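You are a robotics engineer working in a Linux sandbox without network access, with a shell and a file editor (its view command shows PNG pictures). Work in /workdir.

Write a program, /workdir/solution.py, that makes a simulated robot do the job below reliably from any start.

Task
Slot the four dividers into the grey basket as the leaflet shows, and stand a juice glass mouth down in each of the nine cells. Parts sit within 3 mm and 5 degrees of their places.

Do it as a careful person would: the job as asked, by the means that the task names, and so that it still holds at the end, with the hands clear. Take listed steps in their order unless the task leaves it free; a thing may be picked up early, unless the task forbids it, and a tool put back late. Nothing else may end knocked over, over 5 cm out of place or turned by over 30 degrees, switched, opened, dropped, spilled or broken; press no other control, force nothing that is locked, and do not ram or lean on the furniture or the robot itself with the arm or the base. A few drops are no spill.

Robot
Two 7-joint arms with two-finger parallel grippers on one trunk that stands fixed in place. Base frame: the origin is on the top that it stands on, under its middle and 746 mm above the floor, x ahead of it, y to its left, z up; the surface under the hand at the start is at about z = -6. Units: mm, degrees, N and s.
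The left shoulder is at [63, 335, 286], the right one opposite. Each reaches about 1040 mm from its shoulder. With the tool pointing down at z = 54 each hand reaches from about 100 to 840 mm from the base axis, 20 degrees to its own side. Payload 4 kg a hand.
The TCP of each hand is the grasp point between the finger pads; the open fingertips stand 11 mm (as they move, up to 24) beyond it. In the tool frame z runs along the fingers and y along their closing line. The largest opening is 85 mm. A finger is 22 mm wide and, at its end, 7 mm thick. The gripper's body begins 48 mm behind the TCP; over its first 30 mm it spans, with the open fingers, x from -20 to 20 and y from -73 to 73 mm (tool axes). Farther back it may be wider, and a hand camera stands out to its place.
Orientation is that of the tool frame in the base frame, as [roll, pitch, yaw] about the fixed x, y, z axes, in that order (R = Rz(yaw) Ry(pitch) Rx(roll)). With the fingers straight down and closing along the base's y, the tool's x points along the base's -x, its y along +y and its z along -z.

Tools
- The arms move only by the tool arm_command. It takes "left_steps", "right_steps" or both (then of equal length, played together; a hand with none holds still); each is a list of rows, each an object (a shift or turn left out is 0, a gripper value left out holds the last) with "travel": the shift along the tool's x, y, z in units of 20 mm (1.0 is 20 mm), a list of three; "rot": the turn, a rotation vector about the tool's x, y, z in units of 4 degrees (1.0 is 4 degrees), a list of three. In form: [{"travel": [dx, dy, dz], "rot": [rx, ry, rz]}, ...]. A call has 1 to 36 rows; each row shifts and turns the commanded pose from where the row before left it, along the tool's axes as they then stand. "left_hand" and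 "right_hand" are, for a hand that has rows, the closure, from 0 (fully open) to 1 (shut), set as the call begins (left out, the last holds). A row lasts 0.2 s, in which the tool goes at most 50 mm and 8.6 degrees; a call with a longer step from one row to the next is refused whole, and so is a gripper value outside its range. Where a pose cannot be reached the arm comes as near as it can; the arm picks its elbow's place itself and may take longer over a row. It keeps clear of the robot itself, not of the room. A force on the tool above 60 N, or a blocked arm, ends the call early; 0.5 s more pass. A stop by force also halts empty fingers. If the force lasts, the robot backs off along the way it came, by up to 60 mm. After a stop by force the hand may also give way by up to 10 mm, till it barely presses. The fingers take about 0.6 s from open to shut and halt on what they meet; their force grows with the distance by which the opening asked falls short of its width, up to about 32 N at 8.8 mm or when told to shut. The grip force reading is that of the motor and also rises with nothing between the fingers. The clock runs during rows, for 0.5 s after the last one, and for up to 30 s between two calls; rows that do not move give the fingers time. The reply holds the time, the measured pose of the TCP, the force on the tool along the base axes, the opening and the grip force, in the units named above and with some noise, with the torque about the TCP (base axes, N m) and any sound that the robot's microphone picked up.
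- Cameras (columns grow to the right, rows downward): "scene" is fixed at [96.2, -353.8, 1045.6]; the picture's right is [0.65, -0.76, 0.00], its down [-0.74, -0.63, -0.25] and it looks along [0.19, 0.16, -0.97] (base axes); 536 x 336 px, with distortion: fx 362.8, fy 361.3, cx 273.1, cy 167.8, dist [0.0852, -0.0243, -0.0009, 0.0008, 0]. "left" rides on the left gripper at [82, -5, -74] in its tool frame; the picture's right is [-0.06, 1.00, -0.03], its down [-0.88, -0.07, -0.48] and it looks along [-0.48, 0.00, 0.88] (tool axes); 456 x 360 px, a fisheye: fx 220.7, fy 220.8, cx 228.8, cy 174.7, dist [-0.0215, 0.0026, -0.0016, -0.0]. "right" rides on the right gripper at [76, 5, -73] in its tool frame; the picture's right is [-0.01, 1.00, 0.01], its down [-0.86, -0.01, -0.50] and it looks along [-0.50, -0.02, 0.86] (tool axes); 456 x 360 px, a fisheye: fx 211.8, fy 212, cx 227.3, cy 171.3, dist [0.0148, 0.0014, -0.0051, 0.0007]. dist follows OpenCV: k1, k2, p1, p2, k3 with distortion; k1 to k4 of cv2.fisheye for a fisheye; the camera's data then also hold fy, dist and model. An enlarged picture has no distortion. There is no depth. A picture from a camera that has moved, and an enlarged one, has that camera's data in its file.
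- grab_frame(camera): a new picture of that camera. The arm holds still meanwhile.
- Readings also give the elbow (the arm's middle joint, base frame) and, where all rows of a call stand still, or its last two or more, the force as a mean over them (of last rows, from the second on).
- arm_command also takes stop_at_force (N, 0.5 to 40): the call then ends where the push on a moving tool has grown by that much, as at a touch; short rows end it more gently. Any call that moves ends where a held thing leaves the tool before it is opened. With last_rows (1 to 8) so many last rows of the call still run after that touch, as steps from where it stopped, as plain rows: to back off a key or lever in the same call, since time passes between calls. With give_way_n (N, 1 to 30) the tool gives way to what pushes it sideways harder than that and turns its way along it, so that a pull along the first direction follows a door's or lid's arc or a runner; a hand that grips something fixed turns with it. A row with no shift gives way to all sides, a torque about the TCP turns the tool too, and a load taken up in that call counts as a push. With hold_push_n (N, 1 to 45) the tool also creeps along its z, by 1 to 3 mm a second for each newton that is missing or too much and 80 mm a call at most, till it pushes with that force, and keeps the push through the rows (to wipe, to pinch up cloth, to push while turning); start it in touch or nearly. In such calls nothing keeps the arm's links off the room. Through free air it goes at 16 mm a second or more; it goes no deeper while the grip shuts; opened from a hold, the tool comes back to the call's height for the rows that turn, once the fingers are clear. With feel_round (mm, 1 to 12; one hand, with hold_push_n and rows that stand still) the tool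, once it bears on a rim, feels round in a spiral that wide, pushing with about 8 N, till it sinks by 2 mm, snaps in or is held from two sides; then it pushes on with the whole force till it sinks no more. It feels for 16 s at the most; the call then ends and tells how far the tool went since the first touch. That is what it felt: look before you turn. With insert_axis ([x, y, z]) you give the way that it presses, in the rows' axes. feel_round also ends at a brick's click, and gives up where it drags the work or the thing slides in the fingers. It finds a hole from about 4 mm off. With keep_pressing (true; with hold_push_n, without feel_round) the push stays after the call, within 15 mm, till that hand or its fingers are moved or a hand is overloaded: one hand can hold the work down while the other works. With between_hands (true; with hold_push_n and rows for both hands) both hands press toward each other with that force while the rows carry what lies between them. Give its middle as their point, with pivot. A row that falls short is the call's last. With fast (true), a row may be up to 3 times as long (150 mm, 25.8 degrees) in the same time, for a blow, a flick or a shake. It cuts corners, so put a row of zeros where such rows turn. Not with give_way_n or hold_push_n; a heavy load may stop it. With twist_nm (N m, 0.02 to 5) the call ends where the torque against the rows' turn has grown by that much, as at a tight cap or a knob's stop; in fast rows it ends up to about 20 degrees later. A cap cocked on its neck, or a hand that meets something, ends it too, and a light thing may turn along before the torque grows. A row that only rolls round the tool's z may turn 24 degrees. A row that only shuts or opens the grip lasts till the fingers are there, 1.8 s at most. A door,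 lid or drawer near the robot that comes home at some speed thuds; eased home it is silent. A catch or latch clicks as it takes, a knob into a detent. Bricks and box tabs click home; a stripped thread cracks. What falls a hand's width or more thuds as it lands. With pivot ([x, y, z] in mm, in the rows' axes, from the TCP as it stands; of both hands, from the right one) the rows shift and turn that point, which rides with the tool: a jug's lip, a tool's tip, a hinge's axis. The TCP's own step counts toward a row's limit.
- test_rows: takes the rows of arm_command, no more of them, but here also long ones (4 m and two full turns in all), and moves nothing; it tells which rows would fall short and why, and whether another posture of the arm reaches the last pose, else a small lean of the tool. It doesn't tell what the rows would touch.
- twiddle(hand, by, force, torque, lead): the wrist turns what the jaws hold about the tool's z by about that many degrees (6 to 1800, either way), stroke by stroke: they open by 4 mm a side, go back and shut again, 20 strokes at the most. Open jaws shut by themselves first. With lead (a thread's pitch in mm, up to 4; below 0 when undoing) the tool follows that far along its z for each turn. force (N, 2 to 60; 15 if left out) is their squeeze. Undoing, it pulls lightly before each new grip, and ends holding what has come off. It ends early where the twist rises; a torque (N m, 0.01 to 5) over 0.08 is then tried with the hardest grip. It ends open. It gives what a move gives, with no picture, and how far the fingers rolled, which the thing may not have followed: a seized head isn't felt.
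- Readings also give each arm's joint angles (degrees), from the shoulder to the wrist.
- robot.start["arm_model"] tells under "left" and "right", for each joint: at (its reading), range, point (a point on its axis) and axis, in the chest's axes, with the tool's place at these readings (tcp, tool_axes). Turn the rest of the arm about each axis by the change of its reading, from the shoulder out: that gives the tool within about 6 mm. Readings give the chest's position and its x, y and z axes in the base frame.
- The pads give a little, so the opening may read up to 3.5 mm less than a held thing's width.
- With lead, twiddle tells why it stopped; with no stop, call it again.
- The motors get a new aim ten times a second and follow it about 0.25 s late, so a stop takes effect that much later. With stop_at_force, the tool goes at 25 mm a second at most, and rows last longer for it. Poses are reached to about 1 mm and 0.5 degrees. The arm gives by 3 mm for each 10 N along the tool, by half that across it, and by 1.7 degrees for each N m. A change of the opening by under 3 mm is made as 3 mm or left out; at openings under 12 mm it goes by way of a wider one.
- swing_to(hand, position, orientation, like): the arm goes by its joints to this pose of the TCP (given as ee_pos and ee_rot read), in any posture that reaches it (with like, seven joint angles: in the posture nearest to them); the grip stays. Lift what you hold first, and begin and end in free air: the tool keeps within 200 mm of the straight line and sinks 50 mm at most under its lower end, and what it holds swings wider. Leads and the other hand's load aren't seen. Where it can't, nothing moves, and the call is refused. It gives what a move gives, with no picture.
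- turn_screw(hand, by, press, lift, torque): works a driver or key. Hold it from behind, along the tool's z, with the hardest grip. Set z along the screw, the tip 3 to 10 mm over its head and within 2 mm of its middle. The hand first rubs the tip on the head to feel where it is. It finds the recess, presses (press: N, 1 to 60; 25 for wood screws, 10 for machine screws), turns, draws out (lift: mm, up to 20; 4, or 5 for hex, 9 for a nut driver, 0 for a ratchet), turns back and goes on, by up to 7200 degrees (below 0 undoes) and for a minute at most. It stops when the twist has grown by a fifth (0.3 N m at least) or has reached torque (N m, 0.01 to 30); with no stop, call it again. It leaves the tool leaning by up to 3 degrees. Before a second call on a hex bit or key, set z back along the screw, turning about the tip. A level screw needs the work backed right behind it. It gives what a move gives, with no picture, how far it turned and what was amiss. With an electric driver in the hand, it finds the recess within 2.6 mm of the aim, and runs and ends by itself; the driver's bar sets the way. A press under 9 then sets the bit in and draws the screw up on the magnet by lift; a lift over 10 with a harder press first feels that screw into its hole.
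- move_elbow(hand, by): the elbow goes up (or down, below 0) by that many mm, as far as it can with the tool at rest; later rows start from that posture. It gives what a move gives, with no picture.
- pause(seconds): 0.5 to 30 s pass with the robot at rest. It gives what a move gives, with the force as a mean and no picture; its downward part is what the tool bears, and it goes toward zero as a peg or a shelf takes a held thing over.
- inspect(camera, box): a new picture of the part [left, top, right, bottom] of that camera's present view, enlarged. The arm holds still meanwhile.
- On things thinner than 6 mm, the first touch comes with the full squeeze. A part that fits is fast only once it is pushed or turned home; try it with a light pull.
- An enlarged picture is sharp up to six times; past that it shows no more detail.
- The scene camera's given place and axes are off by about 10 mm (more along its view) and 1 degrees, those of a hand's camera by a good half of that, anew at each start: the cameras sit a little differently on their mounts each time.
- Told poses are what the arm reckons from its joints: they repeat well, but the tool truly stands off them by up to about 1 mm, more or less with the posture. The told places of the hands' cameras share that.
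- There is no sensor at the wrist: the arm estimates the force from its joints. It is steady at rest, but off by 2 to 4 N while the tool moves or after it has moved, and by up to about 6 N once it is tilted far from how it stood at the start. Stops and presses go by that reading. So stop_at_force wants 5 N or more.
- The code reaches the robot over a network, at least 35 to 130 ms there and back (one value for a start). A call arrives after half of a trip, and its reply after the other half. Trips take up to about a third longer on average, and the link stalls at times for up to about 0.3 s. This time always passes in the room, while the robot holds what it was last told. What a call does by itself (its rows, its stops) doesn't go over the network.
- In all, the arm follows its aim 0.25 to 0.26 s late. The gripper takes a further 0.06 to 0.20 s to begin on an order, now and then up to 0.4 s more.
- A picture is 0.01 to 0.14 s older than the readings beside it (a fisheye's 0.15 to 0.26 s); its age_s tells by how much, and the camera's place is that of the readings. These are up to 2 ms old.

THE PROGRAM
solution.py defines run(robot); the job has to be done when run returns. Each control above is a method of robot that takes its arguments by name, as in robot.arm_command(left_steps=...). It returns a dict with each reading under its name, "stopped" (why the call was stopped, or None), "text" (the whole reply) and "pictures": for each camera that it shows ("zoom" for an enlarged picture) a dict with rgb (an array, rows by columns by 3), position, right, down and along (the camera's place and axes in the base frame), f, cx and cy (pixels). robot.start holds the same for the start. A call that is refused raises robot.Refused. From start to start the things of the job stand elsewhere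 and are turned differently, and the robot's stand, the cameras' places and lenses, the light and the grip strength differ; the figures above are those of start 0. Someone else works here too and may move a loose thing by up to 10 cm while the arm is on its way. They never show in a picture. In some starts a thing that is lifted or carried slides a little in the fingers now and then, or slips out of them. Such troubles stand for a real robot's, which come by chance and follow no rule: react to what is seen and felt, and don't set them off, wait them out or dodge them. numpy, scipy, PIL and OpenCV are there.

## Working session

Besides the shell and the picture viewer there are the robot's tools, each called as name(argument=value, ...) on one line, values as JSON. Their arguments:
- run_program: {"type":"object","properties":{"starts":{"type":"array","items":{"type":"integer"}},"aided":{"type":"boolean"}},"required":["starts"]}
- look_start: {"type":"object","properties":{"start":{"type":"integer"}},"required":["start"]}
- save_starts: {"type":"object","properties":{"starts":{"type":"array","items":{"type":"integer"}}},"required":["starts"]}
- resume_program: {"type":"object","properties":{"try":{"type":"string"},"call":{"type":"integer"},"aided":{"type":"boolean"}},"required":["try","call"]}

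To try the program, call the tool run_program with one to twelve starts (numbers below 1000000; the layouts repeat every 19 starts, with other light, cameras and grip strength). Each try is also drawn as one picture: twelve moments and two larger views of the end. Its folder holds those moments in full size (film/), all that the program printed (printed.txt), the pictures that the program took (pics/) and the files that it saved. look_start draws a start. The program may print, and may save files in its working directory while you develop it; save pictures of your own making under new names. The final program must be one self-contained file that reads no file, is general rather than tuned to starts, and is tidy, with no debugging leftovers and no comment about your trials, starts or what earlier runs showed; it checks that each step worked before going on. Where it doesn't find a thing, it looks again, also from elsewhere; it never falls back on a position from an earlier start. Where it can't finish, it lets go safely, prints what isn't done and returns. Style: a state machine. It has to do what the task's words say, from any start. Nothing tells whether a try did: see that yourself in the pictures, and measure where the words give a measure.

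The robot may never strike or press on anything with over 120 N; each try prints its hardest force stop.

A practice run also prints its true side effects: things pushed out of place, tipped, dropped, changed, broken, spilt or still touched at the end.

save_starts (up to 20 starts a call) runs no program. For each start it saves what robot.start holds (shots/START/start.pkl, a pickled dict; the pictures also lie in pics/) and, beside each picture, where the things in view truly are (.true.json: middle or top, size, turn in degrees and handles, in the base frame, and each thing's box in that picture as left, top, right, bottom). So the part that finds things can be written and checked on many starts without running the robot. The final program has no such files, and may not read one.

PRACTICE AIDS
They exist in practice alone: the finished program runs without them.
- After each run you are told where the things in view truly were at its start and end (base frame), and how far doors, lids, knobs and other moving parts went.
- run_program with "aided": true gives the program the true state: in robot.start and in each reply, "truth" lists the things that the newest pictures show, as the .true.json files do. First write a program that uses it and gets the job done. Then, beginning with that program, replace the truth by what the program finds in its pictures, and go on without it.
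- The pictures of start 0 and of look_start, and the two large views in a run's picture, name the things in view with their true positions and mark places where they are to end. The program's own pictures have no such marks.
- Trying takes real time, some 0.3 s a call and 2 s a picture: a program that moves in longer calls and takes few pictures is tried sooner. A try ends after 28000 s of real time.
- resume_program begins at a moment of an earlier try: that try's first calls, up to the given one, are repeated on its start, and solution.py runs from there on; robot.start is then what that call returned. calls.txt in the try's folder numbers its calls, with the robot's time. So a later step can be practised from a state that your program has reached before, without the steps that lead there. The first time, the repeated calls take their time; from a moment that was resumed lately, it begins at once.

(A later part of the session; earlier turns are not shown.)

```bash
cd /workdir && cat parts/30_arm.py dev/aided2.py dev/dbg.py
```

```text
# ---------------------------------------------------------------- moving the arms

SIDE_ROOM = 545          # the arms keep within this of the middle of the work, sideways
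LOW_ROOM = (335, 595)    # beyond this x they keep below this z, for the shelves
CLUTTER_TOP = 100        # nothing on the bench but the leaflet is higher
SWIVELS = np.arange(-105, 106, 15)
HAND_BALLS = np.array([  # x, y, z, radius in the tool frame
    [0, 0, -255, 48], [0, 0, -205, 48], [0, 0, -155, 48], [0, 0, -105, 44], [50, 0, -160, 40],
    [0, 45, -60, 27], [0, -45, -60, 27], [80, 0, -80, 30], [0, 0, 5, 20]], float)
CAMERA_PLACE = np.array([80.0, 0.0, -74.0])
NO_LOAD = np.zeros((0, 4))


class Room:
    """The space that the arms allow themselves at a bench between walls and under shelves."""

    def __init__(self):
        self.middle = None

    def clearance(self, centres, radii):
        x, y, z = np.moveaxis(centres, -1, 0)
        left, right, leaflet = 415, -415, 480
        if self.middle is not None:
            left, right = max(left, self.middle[1] + SIDE_ROOM), min(right, self.middle[1] - SIDE_ROOM)
            leaflet = max(leaflet, self.middle[0] + 140)
        before, below = LOW_ROOM[0] - 0.12 * abs(y) - x, LOW_ROOM[1] - z
        shelf = np.where((before > 0) & (below > 0), np.hypot(before, below), np.maximum(before, below))
        stand = np.maximum(0.81 * (leaflet - x) + 0.59 * z, z - 275)
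        if self.middle is not None:
            stand = np.maximum(stand, abs(y - self.middle[1]) - 300)
        stand = np.where(z < CLUTTER_TOP, np.inf, stand)
        return (np.minimum.reduce([left - y, y - right, shelf, stand, 770 - x, x + 260]) - radii).min(-1)


class Arm:
    """One arm: its readings, the pose that it was told to take, and safe ways of moving it."""

    def __init__(self, robot, side, room):
        self.robot, self.side, self.room = robot, side, room
        self.outward = 1 if side == "left" else -1
        self.kinematics = Kinematics(robot.start, side)
        self.other = None
        self.load = NO_LOAD
        self.sore_spots = np.zeros((0, 3))
        self.read(robot.start)
        self.aim = self.pose

    def read(self, reply):
        def own(name):
            return np.array(reply[f"{self.side}_{name}"], float)

        self.pose = Pose(own("ee_pos"), Rotation.from_euler("xyz", own("ee_rot"), degrees=True).as_matrix())
        self.joints, self.force = own("joint angles"), own("ft_force")
        self.width = float(own("grip_width"))
        self.report = reply["text"]

    # Judging postures.

    def balls(self, joints, load=NO_LOAD):
        """Balls that cover the arm in each posture: centres, radii, and the TCP."""
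        places, _, tcp, tool_axes = self.kinematics.forward(joints)
        shoulder, elbow, wrist = places[:, 1], places[:, 3], places[:, 5]
        links = [shoulder + (elbow - shoulder) * t for t in (0.4, 0.6, 0.8, 1.0)]
        links += [elbow + (wrist - elbow) * t for t in (0.25, 0.5, 0.75, 1.0)]
        hand = np.vstack([HAND_BALLS, load])
        centres = np.concatenate([np.stack(links, 1), tcp[:, None] + hand[:, :3] @ tool_axes.transpose(0, 2, 1)], 1)
        return centres, np.array([52, 52, 56, 72, 52, 46, 46, 56, *hand[:, 3]]), tcp

    def clearances(self, joints, load=NO_LOAD):
        """Per posture: the gaps to the room and to the robot itself, the lowest point, and the TCP."""
        centres, radii, tcp = self.balls(joints, load)
        room = self.room.clearance(centres, radii)
        for spot in self.sore_spots:
            room = np.minimum(room, (length(centres - spot) - radii).min(1))
        other_centres, other_radii, _ = self.other.balls(self.other.joints[None])
        gaps = [(length(centres[:, :, None] - other_centres[0]) - other_radii).min(2) - 10,
                length(centres[..., :2]) - 55]
        for arm in (self, self.other):
            offset = centres - arm.kinematics.shoulder
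            gaps.append(np.hypot(length(offset[..., :2]), np.maximum(offset[..., 2], 0)) - 55)
        return room, (np.minimum.reduce(gaps) - radii).min(1), (centres[..., 2] - radii).min(1), tcp

    def strain(self, joints):
        """How awkward each posture is; infinite where it is not allowed."""
        room, itself, _, _ = self.clearances(joints)
        slack = self.kinematics.slack(joints)
        cost = (np.maximum(40 - room, 0) + np.maximum(25 - itself, 0) + 1.5 * np.maximum(18 - slack, 0).sum(1)
                + np.maximum(25 - abs(joints[:, 5]), 0) + np.maximum(45 - joints[:, 3], 0))
        return np.where((room > 0) & (itself > 0) & (slack.min(1) > 3), cost, np.inf)

    def options(self, poses, height=None):
        """Postures from which each pose is reached by sinking straight down from `height`.

        Gives the strains [pose, choice] and the postures [pose, choice, joint] at that height.
        """
        p = np.repeat([pose.p for pose in poses], len(SWIVELS), 0)
        R = np.repeat([pose.R for pose in poses], len(SWIVELS), 0)
        rise = 0 if height is None else (height - p[:, 2:]) * UP
        swivels = np.tile(SWIVELS, len(poses))
        top, reached = self.kinematics.postures(p + rise, R, swivels)
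        stages = [top]
        for share in () if height is None else (0.5, 0.0):
            lower, fine = self.kinematics.solve(stages[-1], p + share * rise, R)
            stages.append(lower)
            reached &= fine
        costs, postures = [], []
        for start in (top, self.kinematics.flipped(top)):
            cost = np.max([self.strain(start + (stage - top) * np.where(start[:, 1:2] == top[:, 1:2], 1, [1, -1, 1, 1, 1, 1, 1]))
                           for stage in stages], 0)
            costs.append(np.where(reached, cost + 0.03 * abs(swivels), np.inf).reshape(len(poses), -1))
            postures.append(start.reshape(len(poses), -1, 7))
        return np.concatenate(costs, 1), np.concatenate(postures, 1)

    @staticmethod
    def effort(a, b):
        return 0.1 * abs(a - b).max(-1) + 0.02 * abs(a - b).sum(-1)

    # Long moves, by the joints.

    def free_ways(self, starts, ends):
        """Which straight ways in joint space are no tighter than their ends, or else free."""
        starts, ends = np.broadcast_arrays(np.atleast_2d(starts), np.atleast_2d(ends))
        share = np.linspace(0, 1, 21)[None, :, None]
        joints = starts[:, None] * (1 - share) + ends[:, None] * share
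        *gaps, tcp = (a.reshape(len(starts), 21, *a.shape[1:])
                      for a in self.clearances(joints.reshape(-1, 7), self.load))
        free = np.ones(len(starts), bool)
        for gap, wanted in zip(gaps, (10, 10, CLUTTER_TOP + 10)):
            free &= gap.min(1) >= np.minimum(wanted, gap[:, [0, -1]].min(1) - 2)
        chord = unit(tcp[:, -1:] - tcp[:, :1])
        bow = length(np.cross(tcp - tcp[:, :1], chord)).max(1)
        return free & (bow < 170) & (tcp[..., 2].min(1) > tcp[:, [0, -1], 2].min(1) - 40)

    def stopovers(self):
        """Easy postures all over the bench, high enough to carry things."""
        poses = [pointing_down([x, self.outward * y, z], yaw, lean)
                 for x, z in ((200, 290), (260, 220), (380, 215)) for y in (-100, 40, 180, 320)
                 for yaw in range(0, 360, 45) for lean in (0, 25)]
        costs, postures = self.options(poses)
        return postures[costs < 25]

    def route(self, goal):
        """The postures to pass on the way to `goal`, or None."""
        if self.free_ways(self.joints, goal)[0]:
            return []
        stops = self.stopovers()
        stops = stops[np.argsort(self.effort(stops, self.joints) + self.effort(stops, goal))][:400]
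        out, home = self.free_ways(self.joints, stops), self.free_ways(stops, goal)
        if (out & home).any():
            return [stops[out & home][0]]
        for first in stops[out][:20] if home.any() else ():
            onward = self.free_ways(first, stops[home][:40])
            if onward.any():
                return [first, stops[home][:40][onward][0]]
        return None

    def swing(self, joints, pose=None):
        if pose is None:
            _, _, tcp, tool_axes = self.kinematics.forward(joints[None])
            pose = Pose(tcp[0], tool_axes[0])
        before = self.joints
        try:
            reply = self.robot.swing_to(hand=self.side, position=pose.p.tolist(), like=joints.tolist(),
                                        orientation=Rotation.from_matrix(pose.R).as_euler("xyz", degrees=True).tolist())
        except self.robot.Refused:
            return False
        self.read(reply)
        self.aim = pose
        if reply["stopped"]:
            self.aim = self.pose
            self.note_bump(reply["stopped"], joints - before)
            raise Trouble(reply["stopped"])
        return True

    def note_bump(self, why, way):
        """Remember where a link met the room, so that later postures keep off that spot."""
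        if "something outside" in why:
            centres, radii, _ = self.balls(np.array([self.joints, self.joints + way / max(abs(way).max(), 1)]))
            balls = [3] if "upper arm" in why else [5, 7]
            spots = centres[0, balls] + unit(centres[1, balls] - centres[0, balls]) * radii[balls, None]
            self.sore_spots = np.vstack([self.sore_spots, spots])

    def travel(self, joints, pose):
        """Go to a pose in a given posture; False if there is no way."""
        stops = self.route(joints)
        return stops is not None and all(self.swing(stop) for stop in stops) and self.swing(joints, pose)

    def reach(self, poses, height=None, extra=0.0):
        """Go to the easiest of the poses, or to `height` over it, and give its index."""
        costs, postures = self.options(poses, height)
        costs = costs + np.reshape(extra, (-1, 1)) + self.effort(postures, self.joints)
        for _ in range(8):
            which = np.unravel_index(costs.argmin(), costs.shape)
            if np.isinf(costs[which]):
                break
            pose = poses[which[0]]
            if self.travel(postures[which], pose if height is None else pose.raised(height - pose.p[2])):
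                return which[0]
            costs[abs(postures - postures[which]).max(-1) < 25] = np.inf
        raise Trouble(f"the {self.side} arm finds no safe way to {np.round(poses[0].p)}")

    # Short moves, along straight lines.

    def rows(self, poses, step):
        rows, here = [], self.aim
        for pose in poses:
            spin = Rotation.from_matrix(here.R.T @ pose.R).as_rotvec(degrees=True)
            count = int(max(1, np.ceil(length(pose.p - here.p) / step), np.ceil(length(spin) / 6)))
            for k in range(count):
                axes = here.R @ Rotation.from_rotvec(spin * k / count, degrees=True).as_matrix()
                rows.append({"travel": ((pose.p - here.p) @ axes / count / 20).tolist(),
                             "rot": (spin / count / 4).tolist()})
            here = pose
        return rows

    def can_glide(self, *poses):
        return "fall short" not in self.robot.test_rows(**{f"{self.side}_steps": self.rows(poses, 40)})["text"]

    def glide(self, *poses, step=25, rest=0, touch=None, opening=None):
        """Move through the poses. With `touch` (N) the move may end at a contact, and then gives True."""
        rows = self.rows(poses, step) + [{}] * rest
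        settings = {} if touch is None else {"stop_at_force": touch}
        if opening is not None:
            settings[f"{self.side}_hand"] = float(np.clip(1 - opening / 85, 0, 1))
        origin, before = self.aim, self.joints
        for first in range(0, len(rows), 36):
            reply = self.robot.arm_command(**{f"{self.side}_steps": rows[first:first + 36]}, **settings)
            self.read(reply)
            if reply["stopped"] and "as much as was asked" in reply["stopped"]:
                way = unit(poses[-1].p - origin.p)
                self.aim = Pose(origin.p + way * ((self.pose.p - origin.p) @ way), poses[-1].R)
                return True
            if reply["stopped"] or "out of reach" in reply["text"]:
                self.aim = self.pose
                self.note_bump(reply["stopped"] or "", self.joints - before)
                raise Trouble(reply["stopped"] or "a pose is out of reach")
        self.aim = poses[-1]
        return False

    def grip(self, opening):
        self.glide(self.aim, rest=1, opening=opening)

    def rise(self, lowest=CLUTTER_TOP + 25, step=25):
        """Lift the hand straight up till it and its load clear the things on the bench."""
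        missing = lowest - self.clearances(self.joints[None], self.load)[2][0]
        if missing > 3:
            self.glide(self.aim.raised(missing), step=step)

    def park(self):
        """Fold the arm in front of its own column, or farther out where the work lies there."""
        middle = 0 if self.room.middle is None else self.outward * self.room.middle[1]
        place = np.array([235, self.outward * max(320, middle + 320), 235])
        if length(place - self.pose.p) > 10:
            self.rise()
            self.reach([pointing_down(place, 180 + self.outward * twist) for twist in range(45, 280, 45)])

def things(r,name): return [t for t in r['truth'] if t['name']==name]
def near(r,name,p): return min(things(r,name),key=lambda t:np.linalg.norm(np.array(t['centre'])-p[:3]),default=None)
def run(robot):
    room=Room();L,R=Arm(robot,'left',room),Arm(robot,'right',room);L.other=R;R.other=L;L.cal=R.cal=False
    def look(a,tag,box=None):
        robot.tag=tag
        return robot.inspect(camera=a.side,box=box) if box else robot.grab_frame(camera=a.side)
    def settle(a): a.glide(a.aim)
    T={}
    for t in robot.start['truth']: T[t['name'],tuple(t['centre'])]=t
    for a in sorted((L,R),key=lambda a:-a.outward*a.pose.p[1]):
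        a.reach([pointing_down([235,a.outward*150,z],180+a.outward*tw,0) for z in (300,) for tw in (0,15)])
    for a in (L,R):
        settle(a)
        for t in look(a,'survey')['truth']: T[t['name'],tuple(t['centre'])]=t
    robot.tag='survey scene';robot.grab_frame(camera='scene')
    S={'truth':list(T.values())}
    b=things(S,'glass basket')[0];sc=b['size'][0]/200;z0,top=b['foot_top_z']
    def frame(r):
        nonlocal b
        n=(things(r,'glass basket') or [b])[0]
        if np.abs(np.array(n['centre'])-b['centre']).max()>1: print('!! BASKET MOVED',b['centre'],n['centre'],b['yaw'],n['yaw'])
        b=n;return level([*b['centre'][:2],top],wrap(b['yaw'],90))
    B=frame(S);room.middle=B.p
    def campose(c,yaw,lean):
        P=pointing_down(c,yaw,lean);return P.shifted(-P.R@CAMERA_PLACE)
    def calibrate(a,tag='cal'):
        a.other.park()
        if a.cal: return
        a.cal=True
        for tw,lean,h in [(0,0,230),(0,35,260),(90,35,260),(90,0,200),(180,0,210)]:
            try: a.reach([campose(B.p+[0,0,h]+heading(180+a.outward*(tw+d))*(35 if lean==0 else -50),180+a.outward*(tw+d),lean) for d in (0,15,-15)],extra=[0,10,10])
            except Trouble as e: print(e);continue
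            settle(a);look(a,tag)
    def overview(a,name,names):
        P=np.mean([t['centre'] for n in names for t in things(S,n)],0)
        for dx,dy in [(-30,50),(40,-50)]:
            c=[(tw,lean) for tw in range(-30,300,15) for lean in (10,20,30,40)]
            try: a.reach([campose(np.array([P[0]+dx,P[1]+dy,z0+310])-heading(180+a.outward*tw)*310*np.tan(np.radians(lean-20)),180+a.outward*tw,lean) for tw,lean in c],extra=[abs(l-20) for _,l in c])
            except Trouble as e: print(e);continue
            settle(a);look(a,'over '+name);look(a,'overzoom '+name,box=[108,30,348,270])
    def plan(a,holds,picks,places,height):
        out=[]
        for cost,hold in holds:
            c1,q1=a.options([p@hold for p in picks],height);c2,q2=a.options([p@hold for p in places],height)
            c1=c1+a.effort(q1,a.joints)*.3
            tot=c1[...,None]+c2.reshape(-1)+a.effort(q1[:,:,None],q2.reshape(-1,7))
            tot=tot.min(2)
            for i in range(len(picks)):
                k=tot[i].argmin();out.append((tot[i,k]+cost,hold,picks[i],q1[i,k]))
        out.sort(key=lambda o:o[0])
        for cost,hold,pick,q in out[:8]:
            if np.isinf(cost): break
            g=pick@hold
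            if a.travel(q,g.raised(height-g.p[2])) and a.can_glide(g):
                note('plan',round(cost),g.p,round(g.yaw),'lean',round(np.degrees(np.arcsin(g.R[2,0]))),'off',hold.p);return hold,pick
        raise Trouble('no plan %s'%picks[0].p)
    def inhand(a,name,tag):
        r=look(a,tag);n=near(r,name,a.pose.p)
        if n: note('INHAND',tag,(n['centre']-a.pose.p)@turn(UP,a.pose.yaw),round(wrap(n['yaw']-a.pose.yaw,180)),n['tilt'],n['foot_top_z'])
        return r
    def move(a,name,d,holds,yaws,place,tyaws,load,height,opening):
        kind=name.split()[1]
        for attempt in range(3):
            P=np.array([*d['centre'][:2],d['foot_top_z'][1]])
            a.rise()
            hold,pick=plan(a,holds,[level(P,d['yaw']+y) for y in yaws],[B@place@level([0,0,0],y) for y in tyaws],height)
            g=pick@hold
            a.glide(g.raised(60),rest=3,opening=opening)
            n=near(look(a,'hover '+kind),name,np.array(d['centre']))
            if np.abs(np.array(n['centre'])-d['centre']).max()<2: break
            print('!! MOVED',name,d['centre'],n['centre'],d['yaw'],n['yaw'],'call',robot.n);d=n
        a.glide(g.raised(30))
        if a.glide(g,step=5,touch=10): print('touch on descent')
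        a.grip(0);inhand(a,name,'gripped '+kind)
        a.load=np.c_[hold.inverse()@load[:,:3],load[:,3]]
        try:
            a.glide(g.raised(25),step=8);a.glide(g.raised(height-g.p[2]))
            k=a.reach([B@place@level([0,0,0],y)@hold for y in tyaws],height)
            rel=place@level([0,0,0],tyaws[k])@hold
            a.glide((B@rel).raised(48*sc+12),rest=3)
            B2=frame(inhand(a,name,'held '+kind));t=B2@rel
            if a.width<1: raise Trouble('empty')
            a.glide(t.raised(48*sc+6))
            a.glide(t.raised(-4),step=4,touch=8)
            if abs(a.pose.p[2]-t.p[2])>2: print('NOT SEATED',name,a.pose.p[2]-t.p[2],'call',robot.n)
            a.grip(opening-2);a.load=NO_LOAD;a.glide(a.aim.raised(70),step=15,rest=3)
            r=look(a,'placed '+kind);n=near(r,name,(B2@place).p);note('PLACED',n['centre']-(B2@place).p,n['tilt'])
            if length((n['centre']-(B2@place).p)[:2])>2.5 or n['tilt'] not in (0,180): print('BAD',name,n['centre']-(B2@place).p,n['tilt'],'call',robot.n)
        except Trouble as e:
            print('!! TROUBLE',name,str(e)[:100],'call',robot.n,a.pose.p);a.load=NO_LOAD;a.grip(85);a.rise();settle(a);r=look(a,'lost '+kind);print(near(r,name,a.pose.p*[1,1,0]))
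        return frame(r)
    side=lambda n: L if np.mean([t['centre'][1] for t in things(S,n)])+B.p[1]>0 else R
    def hold(lean,off,depth,tip):
        P=pointing_down([-off+lean*depth/90,0,-depth+11*np.sin(np.radians(lean))],0,lean);return P.shifted(-tip*P.R[:,2])
    a=side('long divider');calibrate(a);overview(a,'divider',['long divider','cross divider'])
    holds=[(abs(lean-12)*.5+off*.4,hold(lean,off*sc,24,24)) for lean in (0,12,24,33,42) for off in (0,63)]
    load=np.array([[x*sc,0,-24*sc,26*sc] for x in (-75,-25,25,75)])
    for name,tw in (('long divider',90),('cross divider',0)):
        for d,k in zip(sorted(things(S,name),key=lambda t:-t['centre'][0]),(1,-1)):
            try: B=move(a,name,d,holds,(0,180),level(heading(tw-90)*k*31.7*sc,tw),(0,180),load,z0+195,22)
            except Trouble as e: print('!! FAILED',e)
    a.rise();a=side('juice glass');calibrate(a);overview(a,'glass',['juice glass'])
    G=sorted(things(S,'juice glass'),key=lambda t:-t['centre'][0])
    holds=[(lean*.6,hold(lean,0,24,21)) for lean in (0,12,24,34)]
    load=np.array([[0,0,-z*sc,27*sc] for z in (20,55)])
    for d,(i,j) in zip(G,[(i,j) for i in (1,0,-1) for j in (-a.outward,0,a.outward)]):
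        try: B=move(a,'juice glass',d,holds,range(0,360,20),level(np.array([63.6*i,63.6*j,32])*sc),(0,90,180,270),load,z0+215,44*sc+14)
        except Trouble as e: print('!! FAILED',e)
    a.rise();a.grip(85);a.cal=False;calibrate(a,'final')
    a.park()

np.set_printoptions(suppress=True,precision=1,linewidth=200)
import pickle
LOG=[]
class Spy:
    def __init__(s,robot): s.r=robot;s.start=robot.start;s.Refused=robot.Refused;s.last=robot.start;s.f=open('trace.txt','w');s.n=0;s.tag=''
    def __getattr__(s,name):
        def call(**kw):
            s.n+=1
            side=kw.get('hand') or kw.get('camera') or ('left' if 'left_steps' in kw else 'right')
            try: r=getattr(s.r,name)(**kw)
            except s.Refused as e:
                print(s.n,name,side,'REFUSED',e,np.array(kw.get('position',0)),np.array(kw.get('like',0)),file=s.f,flush=True);raise
            extra=[l[:170] for l in r['text'].split('\n') if not l.startswith(('left_','right_','time','chest','left joints','right joints','head pan','stops so far','taken','hardest'))]
            if 'time' in r:
                s.last=r
                print(s.n,name,side,'t',r['time'],np.array(r[side+'_ee_pos']),np.array(r[side+'_ee_rot']),'F',np.array(r[side+'_ft_force']),'w',r[side+'_grip_width'],*(['dq',np.abs(np.array(r[side+'_joint angles'])-kw['like']).max().round(),np.array(r[side+'_joint angles']).round().astype(int),np.array(r[side+'_elbow']).round().astype(int)] if name=='swing_to' else []),*extra,file=s.f,flush=True)
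            elif r['pictures']:
                LOG.append(dict(n=s.n,tag=s.tag,side=side,zoom=name=='inspect',read={k:v for k,v in s.last.items() if k.startswith(('left_','right_','time'))},pic=list(r['pictures'].values())[0],truth=r.get('truth')))
                print(s.n,name,side,'pic',len(LOG)-1,s.tag,file=s.f,flush=True)
            else: print(s.n,name,side,*extra,file=s.f,flush=True)
            return r
        return call
def note(*a): print('   #',*a,file=SPY.f,flush=True)
_run=run
def run(robot):
    global SPY
    SPY=Spy(robot)
    try: _run(SPY)
    finally: pickle.dump(dict(start=robot.start,log=LOG),open('log.pkl','wb'))
```

```bash
cd /workdir && ls runs/008_start0 runs/008_start17; cat runs/008_start0/printed.txt; sed -n 1,400p runs/008_start0/trace.txt | cut -c1-230 | awk 'NR>=150 && NR<=270'
```

```text
runs/008_start0:
calls.txt
film
film.png
log.pkl
pics
printed.txt
solution.py
trace.txt

runs/008_start17:
calls.txt
film
film.png
log.pkl
pics
printed.txt
solution.py
trace.txt
NOT SEATED juice glass 3.94144231567158 call 159
NOT SEATED juice glass 15.841442315671586 call 197
!! MOVED juice glass [382.0, 74.0, 37.0] [447.0, 26.0, 37.0] 167.0 168.0 call 222
Traceback (most recent call last):
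  File "solution.py", line 555, in run
    try: _run(SPY)
         ~~~~^^^^^
  File "solution.py", line 523, in run
    try: B=move(a,'juice glass',d,holds,range(0,360,20),level(np.array([63.6*i,63.6*j,32])*sc),(0,90,180,270),load,z0+215,44*sc+14)
           ~~~~^^^^^^^^^^^^^^^^^^^^^^^^^^^^^^^^^^^^^^^^^^^^^^^^^^^^^^^^^^^^^^^^^^^^^^^^^^^^^^^^^^^^^^^^^^^^^^^^^^^^^^^^^^^^^^^^^^^^
  File "solution.py", line 503, in move
    r=look(a,'placed '+kind);n=near(r,name,(B2@place).p);note('PLACED',n['centre']-(B2@place).p,n['tilt'])
                                                                       ~^^^^^^^^^^
TypeError: 'NoneType' object is not subscriptable
   # INHAND gripped glass [  2.2   0.1 -38.9] -20 180 [-2.0, 76.0]
133 arm_command right t 199.6 [478.1 160.3 101. ] [180.  -24.  120.1] F [ 1.1  1.3 -1.8] w 42.3
134 arm_command right t 201.2 [477.3 160.5 209.3] [-179.9  -24.   120.1] F [ 1.7 -1.5  1.3] w 42.3
135 swing_to right t 204.4 [ 345.2 -216.7  209.3] [180.  -23.8 171.1] F [ 2.8 -1.2  1.7] w 42.1 dq 1.0 [-32  62 -95 101  38  93 100] [ 366 -534  492]
136 arm_command right t 206.2 [ 344.7 -216.6  135.6] [180.  -24.  171.1] F [ 1.1 -0.7  0.5] w 42.1
137 grab_frame right pic 34 held glass
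   # INHAND held glass [  2.8  -0.2 -39.6] -17 179 [57.0, 136.0]
138 arm_command right t 207.0 [ 344.6 -217.   130. ] [180.  -24.  171.1] F [ 2.2 -1.5  0.5] w 42.1
139 arm_command right t 210.7 [ 344.1 -216.8   77.9] [-179.9  -24.   171. ] F [ 0.1 -0.5  2.7] w 42.1 stopped in row 15 (right hand): the force on the tool changed by as much as was asked; the commanded pose now lies on the row's 
140 arm_command right t 211.9 [ 344.  -216.8   77.9] [-179.9  -24.   171. ] F [ 0.2 -0.3  2.3] w 55.2
141 arm_command right t 214.0 [ 344.2 -216.6  147.8] [-179.9  -24.   171. ] F [ 3.5 -0.2  1.5] w 55.2
142 grab_frame right pic 35 placed glass
   # PLACED [ -1.9   0.5 -38.2] 180
143 swing_to right t 222.0 [ 260.  -320.4  219.6] [179.9 -25.   90. ] F [1.4 0.3 0.4] w 55.2 dq 1.0 [ -86   63 -120  130   35   73   39] [  72 -703  482]
144 swing_to right t 224.2 [ 200.2 -179.4  290.4] [179.9 -24.8  90. ] F [ 3.6 -2.8 -0.3] w 55.2 dq 1.0 [ -70   47 -138  130   24   64   11] [ 151 -620  577]
145 swing_to right t 228.5 [472.    8.4 208.7] [-179.8  -24.   -14.2] F [-2.3  0.9  2. ] w 55.2 dq 7.0 [-109  -32 -146   92    4   47  -60] [ 118 -113  642]
146 test_rows right every row is in reach
   # plan 40 [471.9   8.5  75.7] -14 lean 24 off [-2.1  0.  -0.3]
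147 arm_command right t 230.4 [471.9   7.9 136. ] [-179.9  -23.9  -14.1] F [-1.  -0.4  1.8] w 58.4
148 grab_frame right pic 36 hover glass
149 arm_command right t 231.4 [473.    8.4 105.8] [-179.9  -24.   -14.1] F [-0.8  0.4  0.8] w 58.4
150 arm_command right t 233.1 [472.3   8.1  75.3] [180.  -23.9 -14.1] F [-0.6 -0.3  0.9] w 58.4
151 arm_command right t 235.0 [472.1   8.4  75.8] [-179.9  -23.9  -14.1] F [-0.7  0.2  1.3] w 43.2
152 grab_frame right pic 37 gripped glass
   # INHAND gripped glass [  1.   -0.2 -38.8] 60 179 [-2.0, 77.0]
153 arm_command right t 236.4 [472.1   8.4 100.9] [-179.8  -23.9  -14.1] F [0.2 0.9 1.2] w 43.2
154 arm_command right t 238.0 [471.4   8.5 209.3] [-179.8  -23.9  -14.1] F [0.9 1.2 0.2] w 43.2
155 swing_to right t 241.1 [ 332.7 -275.7  208.6] [179.8 -23.9 -99.1] F [ 0.4 -0.8  1.2] w 42.8 dq 5.0 [-101  -28 -110  114   -4   64 -106] [  86 -129  655]
156 arm_command right t 242.9 [ 333.4 -275.8  135.8] [179.8 -23.9 -99. ] F [ 0.2 -0.5  1.7] w 42.8
157 grab_frame right pic 38 held glass
   # INHAND held glass [  2.2  -0.1 -41.8] 58 179 [54.0, 133.0]
158 arm_command right t 243.7 [ 333.8 -275.5  129.8] [179.8 -23.9 -99. ] F [-0.2 -0.3  2.3] w 42.8
159 arm_command right t 247.3 [ 333.3 -275.7   80.8] [179.8 -23.9 -99.1] F [-1.   0.5  3.2] w 42.8 stopped in row 15 (right hand): the force on the tool changed by as much as was asked; the commanded pose now lies on the row's lin
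160 arm_command right t 248.4 [ 334.  -276.6   80.5] [179.8 -23.9 -99. ] F [-0.8 -0.1  3.8] w 54.7
161 arm_command right t 250.6 [ 333.2 -276.   150.5] [179.8 -23.9 -99. ] F [ 0.9 -2.   2.7] w 54.7
162 grab_frame right pic 39 placed glass
   # PLACED [ -1.2  -1.3 -38.2] 180
163 swing_to right t 254.8 [448.3  73.3 208.2] [-179.9  -24.   -72.2] F [-1.1  0.2  1. ] w 54.7 dq 7.0 [-110  -55 -136   51  -12   92 -110] [163   1 526]
164 test_rows right every row is in reach
   # plan 40 [448.3  73.   75.7] -72 lean 24 off [-2.1  0.  -0.3]
165 arm_command right t 256.6 [448.5  72.6 135.7] [-179.8  -24.   -72.2] F [ 1.1 -1.2  3. ] w 58.0
166 grab_frame right pic 40 hover glass
167 arm_command right t 257.6 [447.8  73.1 105.4] [-179.9  -24.1  -72.2] F [-0.9  0.2  2.5] w 58.0
168 arm_command right t 259.3 [448.9  72.6  75.7] [-179.8  -24.   -72.2] F [-1.2 -0.9  1.9] w 58.0
169 arm_command right t 261.0 [448.8  72.7  75.8] [-180.   -24.   -72.1] F [-1.1 -1.1  1.7] w 43.2
170 grab_frame right pic 41 gripped glass
   # INHAND gripped glass [  1.7  -0.3 -38.8] -60 180 [-2.0, 76.0]
171 arm_command right t 262.4 [448.   72.9 100.6] [-179.9  -24.   -72.1] F [0.  0.2 0.6] w 43.2
172 arm_command right t 264.0 [448.1  72.6 208.9] [-180.   -24.   -72.1] F [ 0.  -0.8  0.9] w 43.2
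173 swing_to right t 268.0 [ 359.6 -309.1  214.5] [ 179.8  -25.1 -135.1] F [-0.3  0.   1.2] w 43.2 dq 2.0 [-118  -51  -90  103  -27   86 -100] [204 -32 546]
174 swing_to right t 270.1 [ 324.1 -336.4  209. ] [179.9 -24.2 -99. ] F [0.5 1.4 2.1] w 43.2 dq 7.0 [-102  -27 -100  120   -3   58  -96] [  89 -133  657]
175 arm_command right t 271.9 [ 323.4 -337.4  135.9] [179.9 -24.2 -99.1] F [-1.5 -1.6  0.4] w 43.2
176 grab_frame right pic 42 held glass
   # INHAND held glass [  1.6  -0.1 -38.9] -60 180 [58.0, 137.0]
177 arm_command right t 272.7 [ 323.5 -337.4  130. ] [179.9 -24.2 -99.1] F [-1.9 -2.1  0.7] w 43.2
178 arm_command right t 276.5 [ 323.7 -337.9   77.2] [-179.9  -24.   -99.1] F [ 0.2 -0.6  3.6] w 43.2 stopped in row 15 (right hand): the force on the tool changed by as much as was asked; the commanded pose now lies on the row's 
179 arm_command right t 277.7 [ 323.7 -337.9   77.2] [-179.9  -24.   -99.1] F [ 0.7 -0.5  3. ] w 55.7
180 arm_command right t 279.8 [ 323.7 -337.5  146.9] [-179.9  -24.   -99.1] F [ 1.1 -0.4  0.9] w 55.7
181 grab_frame right pic 43 placed glass
   # PLACED [ -0.5  -1.1 -38.2] 180
182 swing_to right t 287.5 [380.5 -40.5 214.6] [179.9 -25.1   0.1] F [ 0.7 -0.7  2.8] w 55.7 dq 1.0 [ 22  20 -44 114  49  51 -95] [ 189 -284  684]
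183 swing_to right t 290.2 [400.7 152.3 208.8] [180.  -23.9 -15.9] F [-0.8 -0.8  1.7] w 55.7 dq 1.0 [ 67  40   0  72  26  67 -92] [170 -84 609]
184 test_rows right every row is in reach
   # plan 32 [400.9 152.6  75.7] -16 lean 24 off [-2.1  0.  -0.3]
185 arm_command right t 292.0 [401.1 152.1 135.9] [180.  -23.8 -15.9] F [-1.1  1.7  2.5] w 55.7
186 grab_frame right pic 44 hover glass
187 arm_command right t 293.0 [401.  152.7 105.9] [180.  -23.9 -15.9] F [-0.1  0.   1.4] w 55.7
188 arm_command right t 294.8 [401.2 152.3  75.5] [180.  -23.9 -15.9] F [0.8 0.2 2. ] w 55.7
189 arm_command right t 296.1 [401.3 152.5  75.4] [180.  -23.9 -15.9] F [0.7 0.5 1.7] w 42.8
190 grab_frame right pic 45 gripped glass
   # INHAND gripped glass [  1.8  -0.  -38.4] -20 180 [-2.0, 76.0]
191 arm_command right t 298.1 [400.7 152.6 100.7] [-179.9  -23.8  -15.9] F [ 1.5 -0.6  0.9] w 41.2
192 arm_command right t 299.6 [401.3 152.3 209.4] [-179.9  -23.8  -15.9] F [0.4 0.3 1.5] w 41.2
193 swing_to right t 302.7 [ 282.4 -204.7  209. ] [-179.8  -24.   -99. ] F [-0.3 -1.   0.7] w 41.2 dq 2.0 [  80   17   42  116    6   68 -139] [  90 -207  687]
194 arm_command right t 304.4 [ 281.8 -205.1  135.9] [-179.8  -24.   -98.9] F [-1.6 -1.3  1.7] w 41.2
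195 grab_frame right pic 46 held glass
   # INHAND held glass [  2.   -0.5 -52.9] -19 179 [43.0, 123.0]
196 arm_command right t 305.4 [ 281.9 -205.1  129.5] [-179.8  -24.   -98.9] F [-1.3 -1.2  2.4] w 41.2
197 arm_command right t 308.4 [ 282.1 -205.5   92.7] [-179.9  -24.   -98.9] F [ 0.3 -0.6  4.6] w 40.7 stopped in row 12 (right hand): the force on the tool changed by as much as was asked; the commanded pose now lies on the row's 
198 arm_command right t 309.5 [ 282.1 -205.5   92.7] [-179.9  -24.   -98.9] F [ 0.5 -0.6  4.1] w 54.7
199 arm_command right t 311.7 [ 282.  -205.5  162.8] [-179.9  -24.   -98.9] F [-1.9  0.6  2.1] w 54.7
200 grab_frame right pic 47 placed glass
   # PLACED [  1.3  -1.2 -38.2] 180
201 swing_to right t 314.7 [397.6  -0.7 208.9] [179.9 -34.  -61.8] F [-1.9 -2.   1.6] w 54.7 dq 0.0 [  74   40   23   79   16   80 -122] [139 -67 605]
202 test_rows right every row is in reach
   # plan 32 [397.7  -1.6  75.6] -62 lean 34 off [-2.7  0.  -0.4]
203 arm_command right t 316.5 [397.2  -1.9 135.9] [179.9 -34.  -61.8] F [-1.   0.3  2.7] w 58.0
204 grab_frame right pic 48 hover glass
205 arm_command right t 317.5 [397.7  -1.3 105.4] [179.9 -34.1 -61.8] F [-0.3 -0.4  3.2] w 58.0
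206 arm_command right t 319.3 [397.7  -1.5  75.5] [179.8 -34.1 -61.8] F [-1.8  0.4  0.2] w 58.0
207 arm_command right t 321.1 [397.6  -1.5  75.8] [179.9 -34.1 -61.8] F [-1.9  0.6  0.3] w 42.3
208 grab_frame right pic 49 gripped glass
   # INHAND gripped glass [  2.9   0.1 -38.8] -80 180 [-2.0, 76.0]
209 arm_command right t 322.6 [397.6  -1.3 100.9] [179.9 -34.  -61.8] F [-2.6  0.1 -0.5] w 42.3
210 arm_command right t 324.1 [397.4  -2.  210. ] [179.9 -34.  -61.8] F [-1.9  0.1  1.8] w 42.3
211 swing_to right t 326.7 [ 272.2 -265.7  208.8] [179.9 -33.9 -99.1] F [ 1.5 -0.7  1.3] w 42.3 dq 3.0 [  76   18   40  121   13   70 -141] [ 100 -201  684]
212 arm_command right t 328.5 [ 272.4 -265.8  135.5] [179.9 -33.8 -98.9] F [0.6 0.6 3.8] w 42.3
213 grab_frame right pic 50 held glass
   # INHAND held glass [  2.2  -0.1 -38.5] -80 180 [58.0, 136.0]
214 arm_command right t 329.3 [ 272.7 -265.4  128.9] [179.9 -33.9 -98.9] F [-0.2  0.9  3.5] w 42.3
215 arm_command right t 333.1 [ 272.5 -265.    77.4] [179.9 -33.8 -98.9] F [1.2 0.1 5.4] w 42.3 stopped in row 15 (right hand): the force on the tool changed by as much as was asked; the commanded pose now lies on the row's line, 
216 arm_command right t 334.4 [ 272.4 -265.    77.3] [179.9 -33.8 -98.9] F [ 0.8 -0.5  4.9] w 55.2
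217 arm_command right t 336.6 [ 272.4 -265.1  147.6] [179.9 -33.8 -98.9] F [-1.3 -1.9  3. ] w 55.7
218 grab_frame right pic 51 placed glass
   # PLACED [  0.    1.  -38.2] 180
219 swing_to right t 347.7 [382.4  76.2 208.7] [-180.   -24.2  -93.2] F [ 0.2 -1.2 -0.3] w 55.7 dq 1.0 [  72   52   36   54  -11   99 -137] [168 -15 543]
220 test_rows right every row is in reach
   # plan 45 [382.1  76.1  75.7] -93 lean 24 off [-2.1  0.  -0.3]
221 arm_command right t 349.6 [382.   76.3 135.8] [-180.   -24.2  -93.2] F [-0.2  0.4  2.4] w 55.7
222 grab_frame right pic 52 hover glass
223 arm_command right t 350.4 [381.8  76.4 149.8] [-180.   -24.1  -93.2] F [0.  1.4 0.6] w 55.7
224 swing_to right t 352.3 [446.9  28.4 209.2] [-179.9  -24.   -92.1] F [-0.3 -2.6  0.8] w 55.7 dq 2.0 [  71   55   52   56  -20   98 -121] [182  -5 524]
225 test_rows right every row is in reach
   # plan 42 [447.1  28.1  75.7] -92 lean 24 off [-2.1  0.  -0.3]
226 arm_command right t 354.1 [447.2  27.8 135.5] [-179.9  -24.1  -92.1] F [-1.5 -0.4  3.5] w 55.7
227 grab_frame right pic 53 hover glass
228 arm_command right t 355.1 [447.   27.7 105. ] [-180.   -24.1  -92.1] F [-0.2  0.4  3.2] w 55.7
229 arm_command right t 356.9 [447.2  27.9  75.1] [-179.9  -24.1  -92.1] F [-1.2  2.2  3.4] w 55.7
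230 arm_command right t 358.7 [446.8  27.8  75.5] [-179.9  -24.1  -92.1] F [-1.7  2.2  3.3] w 42.8
231 grab_frame right pic 54 gripped glass
   # INHAND gripped glass [  1.8   0.3 -38.5] 80 180 [-2.0, 76.0]
```

View /workdir/runs/008_start0/film.png

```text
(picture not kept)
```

```bash
cd /workdir && cat runs/008_start17/printed.txt | head -20; grep -n "INHAND\|left the tool\|PLACED\|plan" runs/008_start17/trace.txt | cut -c1-200; grep -n "INHAND" runs/008_start0/trace.txt | cut -c1-200; grep -B6 -A8 "left the tool" runs/008_start17/trace.txt | cut -c1-330
```

```text
the right arm finds no safe way to [407. -70. 205.]
NOT SEATED long divider 43.8 call 68
BAD long divider [-0.2 -0.8  7. ] 10 call 71
!! FAILED no plan [ 251. -370.   50.]
!! FAILED no plan [ 161. -372.   50.]
!! TROUBLE juice glass stopped in row 5 (left hand): the held thing left the tool; the commanded pose is now the measured o call 110 [427.8 271.9 195.4]
{'name': 'juice glass', 'centre': [427.0, 273.0, 42.0], 'size': [55.0, 55.0, 84.0], 'yaw': -2.0, 'tilt': 180, 'foot_top_z': [0.0, 84.0]}
NOT SEATED juice glass 16.34144231567157 call 184
NOT SEATED juice glass 7.0 call 220
NOT SEATED juice glass 15.539089038165912 call 240
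Traceback (most recent call last):
  File "solution.py", line 555, in run
    try: _run(SPY)
         ~~~~^^^^^
  File "solution.py", line 523, in run
    try: B=move(a,'juice glass',d,holds,range(0,360,20),level(np.array([63.6*i,63.6*j,32])*sc),(0,90,180,270),load,z0+215,44*sc+14)
35:   # plan 24 [ 407.6 -377.1   52.4] -119 lean 24 off [-3.4  0.   2.4]
42:   # INHAND gripped divider [  2.   -0.5 -26.6] 0 0 [0.0, 50.0]
49:   # INHAND held divider [  3.   -0.8 -26.4] 0 0 [64.0, 116.0]
55:   # PLACED [  0.2  -0.2 -25. ] 0
59:   # plan 46 [ 334. -387.   50.] -88 lean 0 off [0. 0. 0.]
66:   # INHAND gripped divider [ -0.1   0.3 -24.8] 0 0 [0.0, 50.0]
73:   # INHAND held divider [  0.5   0.8 -24.4] 0 0 [64.0, 115.0]
79:   # PLACED [-0.2 -0.8  7. ] 10
111:   # plan 41 [428.4 271.9  83.7] 102 lean 24 off [-2.1  0.  -0.3]
118:   # INHAND gripped glass [  1.4  -0.4 -41.5] 80 180 [0.0, 84.0]
120:110 arm_command left t 190.4 [427.8 271.9 195.4] [180.  -24.  101.9] F [-0.5  0.3  0.5] w 1.4 stopped in row 5 (left hand): the held thing left the tool; the commanded pose is now the measured one
126:   # plan 25 [423.8 112.   83.7] 113 lean 24 off [-2.1  0.  -0.3]
133:   # INHAND gripped glass [  1.8  -0.1 -42.1] 40 180 [-1.0, 84.0]
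139:   # INHAND held glass [  1.7  -0.2 -42.7] 40 180 [63.0, 148.0]
145:   # PLACED [  0.2   0.6 -41.6] 180
148:   # plan 31 [412.7 206.9  83.6] 129 lean 34 off [-2.7  0.  -0.4]
155:   # INHAND gripped glass [  2.1  -0.7 -42. ] -40 180 [0.0, 84.0]
161:   # INHAND held glass [  2.5  -0.8 -42.5] -40 180 [63.0, 148.0]
167:   # PLACED [  0.6  -0.2 -41.6] 180
170:   # plan 24 [339.1 196.1  83.7] 65 lean 24 off [-2.1  0.  -0.3]
177:   # INHAND gripped glass [  2.3  -0.2 -41.5] 0 180 [0.0, 84.0]
183:   # INHAND held glass [  1.9   0.5 -41.7] -1 180 [63.0, 148.0]
189:   # PLACED [ -0.4   0.8 -41.6] 180
193:   # plan 35 [338.  299.3  83.7] 160 lean 24 off [-2.1  0.  -0.3]
200:   # INHAND gripped glass [  2.2  -0.5 -41.7] 40 180 [0.0, 84.0]
207:   # INHAND held glass [  2.6   0.2 -43.4] 44 180 [61.0, 146.0]
213:   # PLACED [  0.    0.  -41.6] 180
216:   # plan 17 [326.1 128.3  82.8] 37 lean 12 off [-1.2  0.  -1.2]
223:   # INHAND gripped glass [  1.2  -0.4 -41.1] -80 180 [0.0, 84.0]
229:   # INHAND held glass [  0.8   0.7 -41. ] -80 180 [64.0, 148.0]
235:   # PLACED [ -0.6   1.2 -41.6] 180
238:   # plan 14 [248. 102.  81.] 4 lean 0 off [ 0.  0. -3.]
245:   # INHAND gripped glass [  0.3   0.2 -39.4] -60 180 [0.0, 84.0]
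251:   # INHAND held glass [  0.6   0.2 -46. ] -58 180 [57.0, 142.0]
257:   # PLACED [  0.4   0.2 -41.6] 180
261:   # plan 44 [235.3 314.7  83.6] 150 lean 34 off [-2.7  0.  -0.4]
268:   # INHAND gripped glass [  3.2  -0.5 -41.9] 60 180 [0.0, 84.0]
275:   # INHAND held glass [  3.3   0.4 -42.3] 60 180 [63.0, 147.0]
47:   # INHAND gripped divider [  1.6   0.8 -24. ] 0 0 [-2.0, 44.0]
53:   # INHAND held divider [  0.9  -0.3 -24.2] 0 0 [58.0, 105.0]
71:   # INHAND gripped divider [  4.5  -0.2 -24.8] 0 0 [-2.0, 44.0]
78:   # INHAND held divider [  5.1   0.  -24.8] 0 0 [59.0, 106.0]
96:   # INHAND gripped divider [  4.1   0.2 -24.8] 0 0 [-2.0, 44.0]
102:   # INHAND held divider [  4.    0.7 -25.3] 0 0 [59.0, 106.0]
119:   # INHAND gripped divider [  2.8   0.1 -25.3] 0 0 [-2.0, 44.0]
125:   # INHAND held divider [  2.1   0.4 -25.1] 0 0 [58.0, 105.0]
150:   # INHAND gripped glass [  2.2   0.1 -38.9] -20 180 [-2.0, 76.0]
156:   # INHAND held glass [  2.8  -0.2 -39.6] -17 179 [57.0, 136.0]
174:   # INHAND gripped glass [  1.   -0.2 -38.8] 60 179 [-2.0, 77.0]
180:   # INHAND held glass [  2.2  -0.1 -41.8] 58 179 [54.0, 133.0]
196:   # INHAND gripped glass [  1.7  -0.3 -38.8] -60 180 [-2.0, 76.0]
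203:   # INHAND held glass [  1.6  -0.1 -38.9] -60 180 [58.0, 137.0]
220:   # INHAND gripped glass [  1.8  -0.  -38.4] -20 180 [-2.0, 76.0]
226:   # INHAND held glass [  2.   -0.5 -52.9] -19 179 [43.0, 123.0]
242:   # INHAND gripped glass [  2.9   0.1 -38.8] -80 180 [-2.0, 76.0]
248:   # INHAND held glass [  2.2  -0.1 -38.5] -80 180 [58.0, 136.0]
270:   # INHAND gripped glass [  1.8   0.3 -38.5] 80 180 [-2.0, 76.0]
276:   # INHAND held glass [  1.3  -0.3 -39. ] 80 180 [58.0, 137.0]
293:   # INHAND gripped glass [  1.4  -0.7 -38.4] -40 180 [-2.0, 76.0]
299:   # INHAND held glass [  2.1  -0.3 -37.7] -40 180 [57.0, 136.0]
315:   # INHAND gripped glass [  3.2  -0.3 -39.1] -40 180 [-2.0, 76.0]
321:   # INHAND held glass [  3.2  -0.8 -38.7] -40 180 [58.0, 136.0]
338:   # INHAND gripped glass [  2.2  -0.1 -38.2] 60 180 [-2.0, 76.0]
346:   # INHAND held glass [  2.7   0.5 -39.1] 60 180 [58.0, 137.0]
105 arm_command left t 183.7 [428.3 272.2 113.9] [179.9 -24.1 102. ] F [-0.5 -0.7  0.6] w 60.5
106 arm_command left t 185.5 [428.2 272.5  83.6] [179.9 -24.1 102. ] F [-0.8 -0.7  1.6] w 60.5
107 arm_command left t 187.6 [427.9 272.5  83.5] [179.9 -24.1 102. ] F [-0.5 -0.8  1.7] w 45.6
108 grab_frame left pic 29 gripped glass
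   # INHAND gripped glass [  1.4  -0.4 -41.5] 80 180 [0.0, 84.0]
109 arm_command left t 189.1 [428.6 271.8 108.4] [179.8 -24.  102. ] F [ 0.3 -0.2  0.5] w 45.6
110 arm_command left t 190.4 [427.8 271.9 195.4] [180.  -24.  101.9] F [-0.5  0.3  0.5] w 1.4 stopped in row 5 (left hand): the held thing left the tool; the commanded pose is now the measured one
111 arm_command left t 192.0 [427.9 272.1 195.5] [-179.9  -24.1  101.9] F [ 0.1 -0.8  0.8] w 84.7
112 arm_command left t 192.8 [427.9 272.1 195.5] [-179.9  -24.1  101.9] F [ 0.1 -0.8  0.7] w 84.7
113 grab_frame left pic 30 lost glass
114 swing_to left t 196.1 [423.7 111.8 211.2] [-179.7  -23.9  112.8] F [-0.4 -0.7 -0.4] w 84.7 dq 2.0 [  74   54   76   81  -30   94 -114] [161   3 530]
115 test_rows left every row is in reach
   # plan 25 [423.8 112.   83.7] 113 lean 24 off [-2.1  0.  -0.3]
116 arm_command left t 198.0 [423.6 112.3 143.6] [-179.7  -23.9  112.8] F [0.3 0.2 0.7] w 60.9
117 grab_frame left pic 31 hover glass
```

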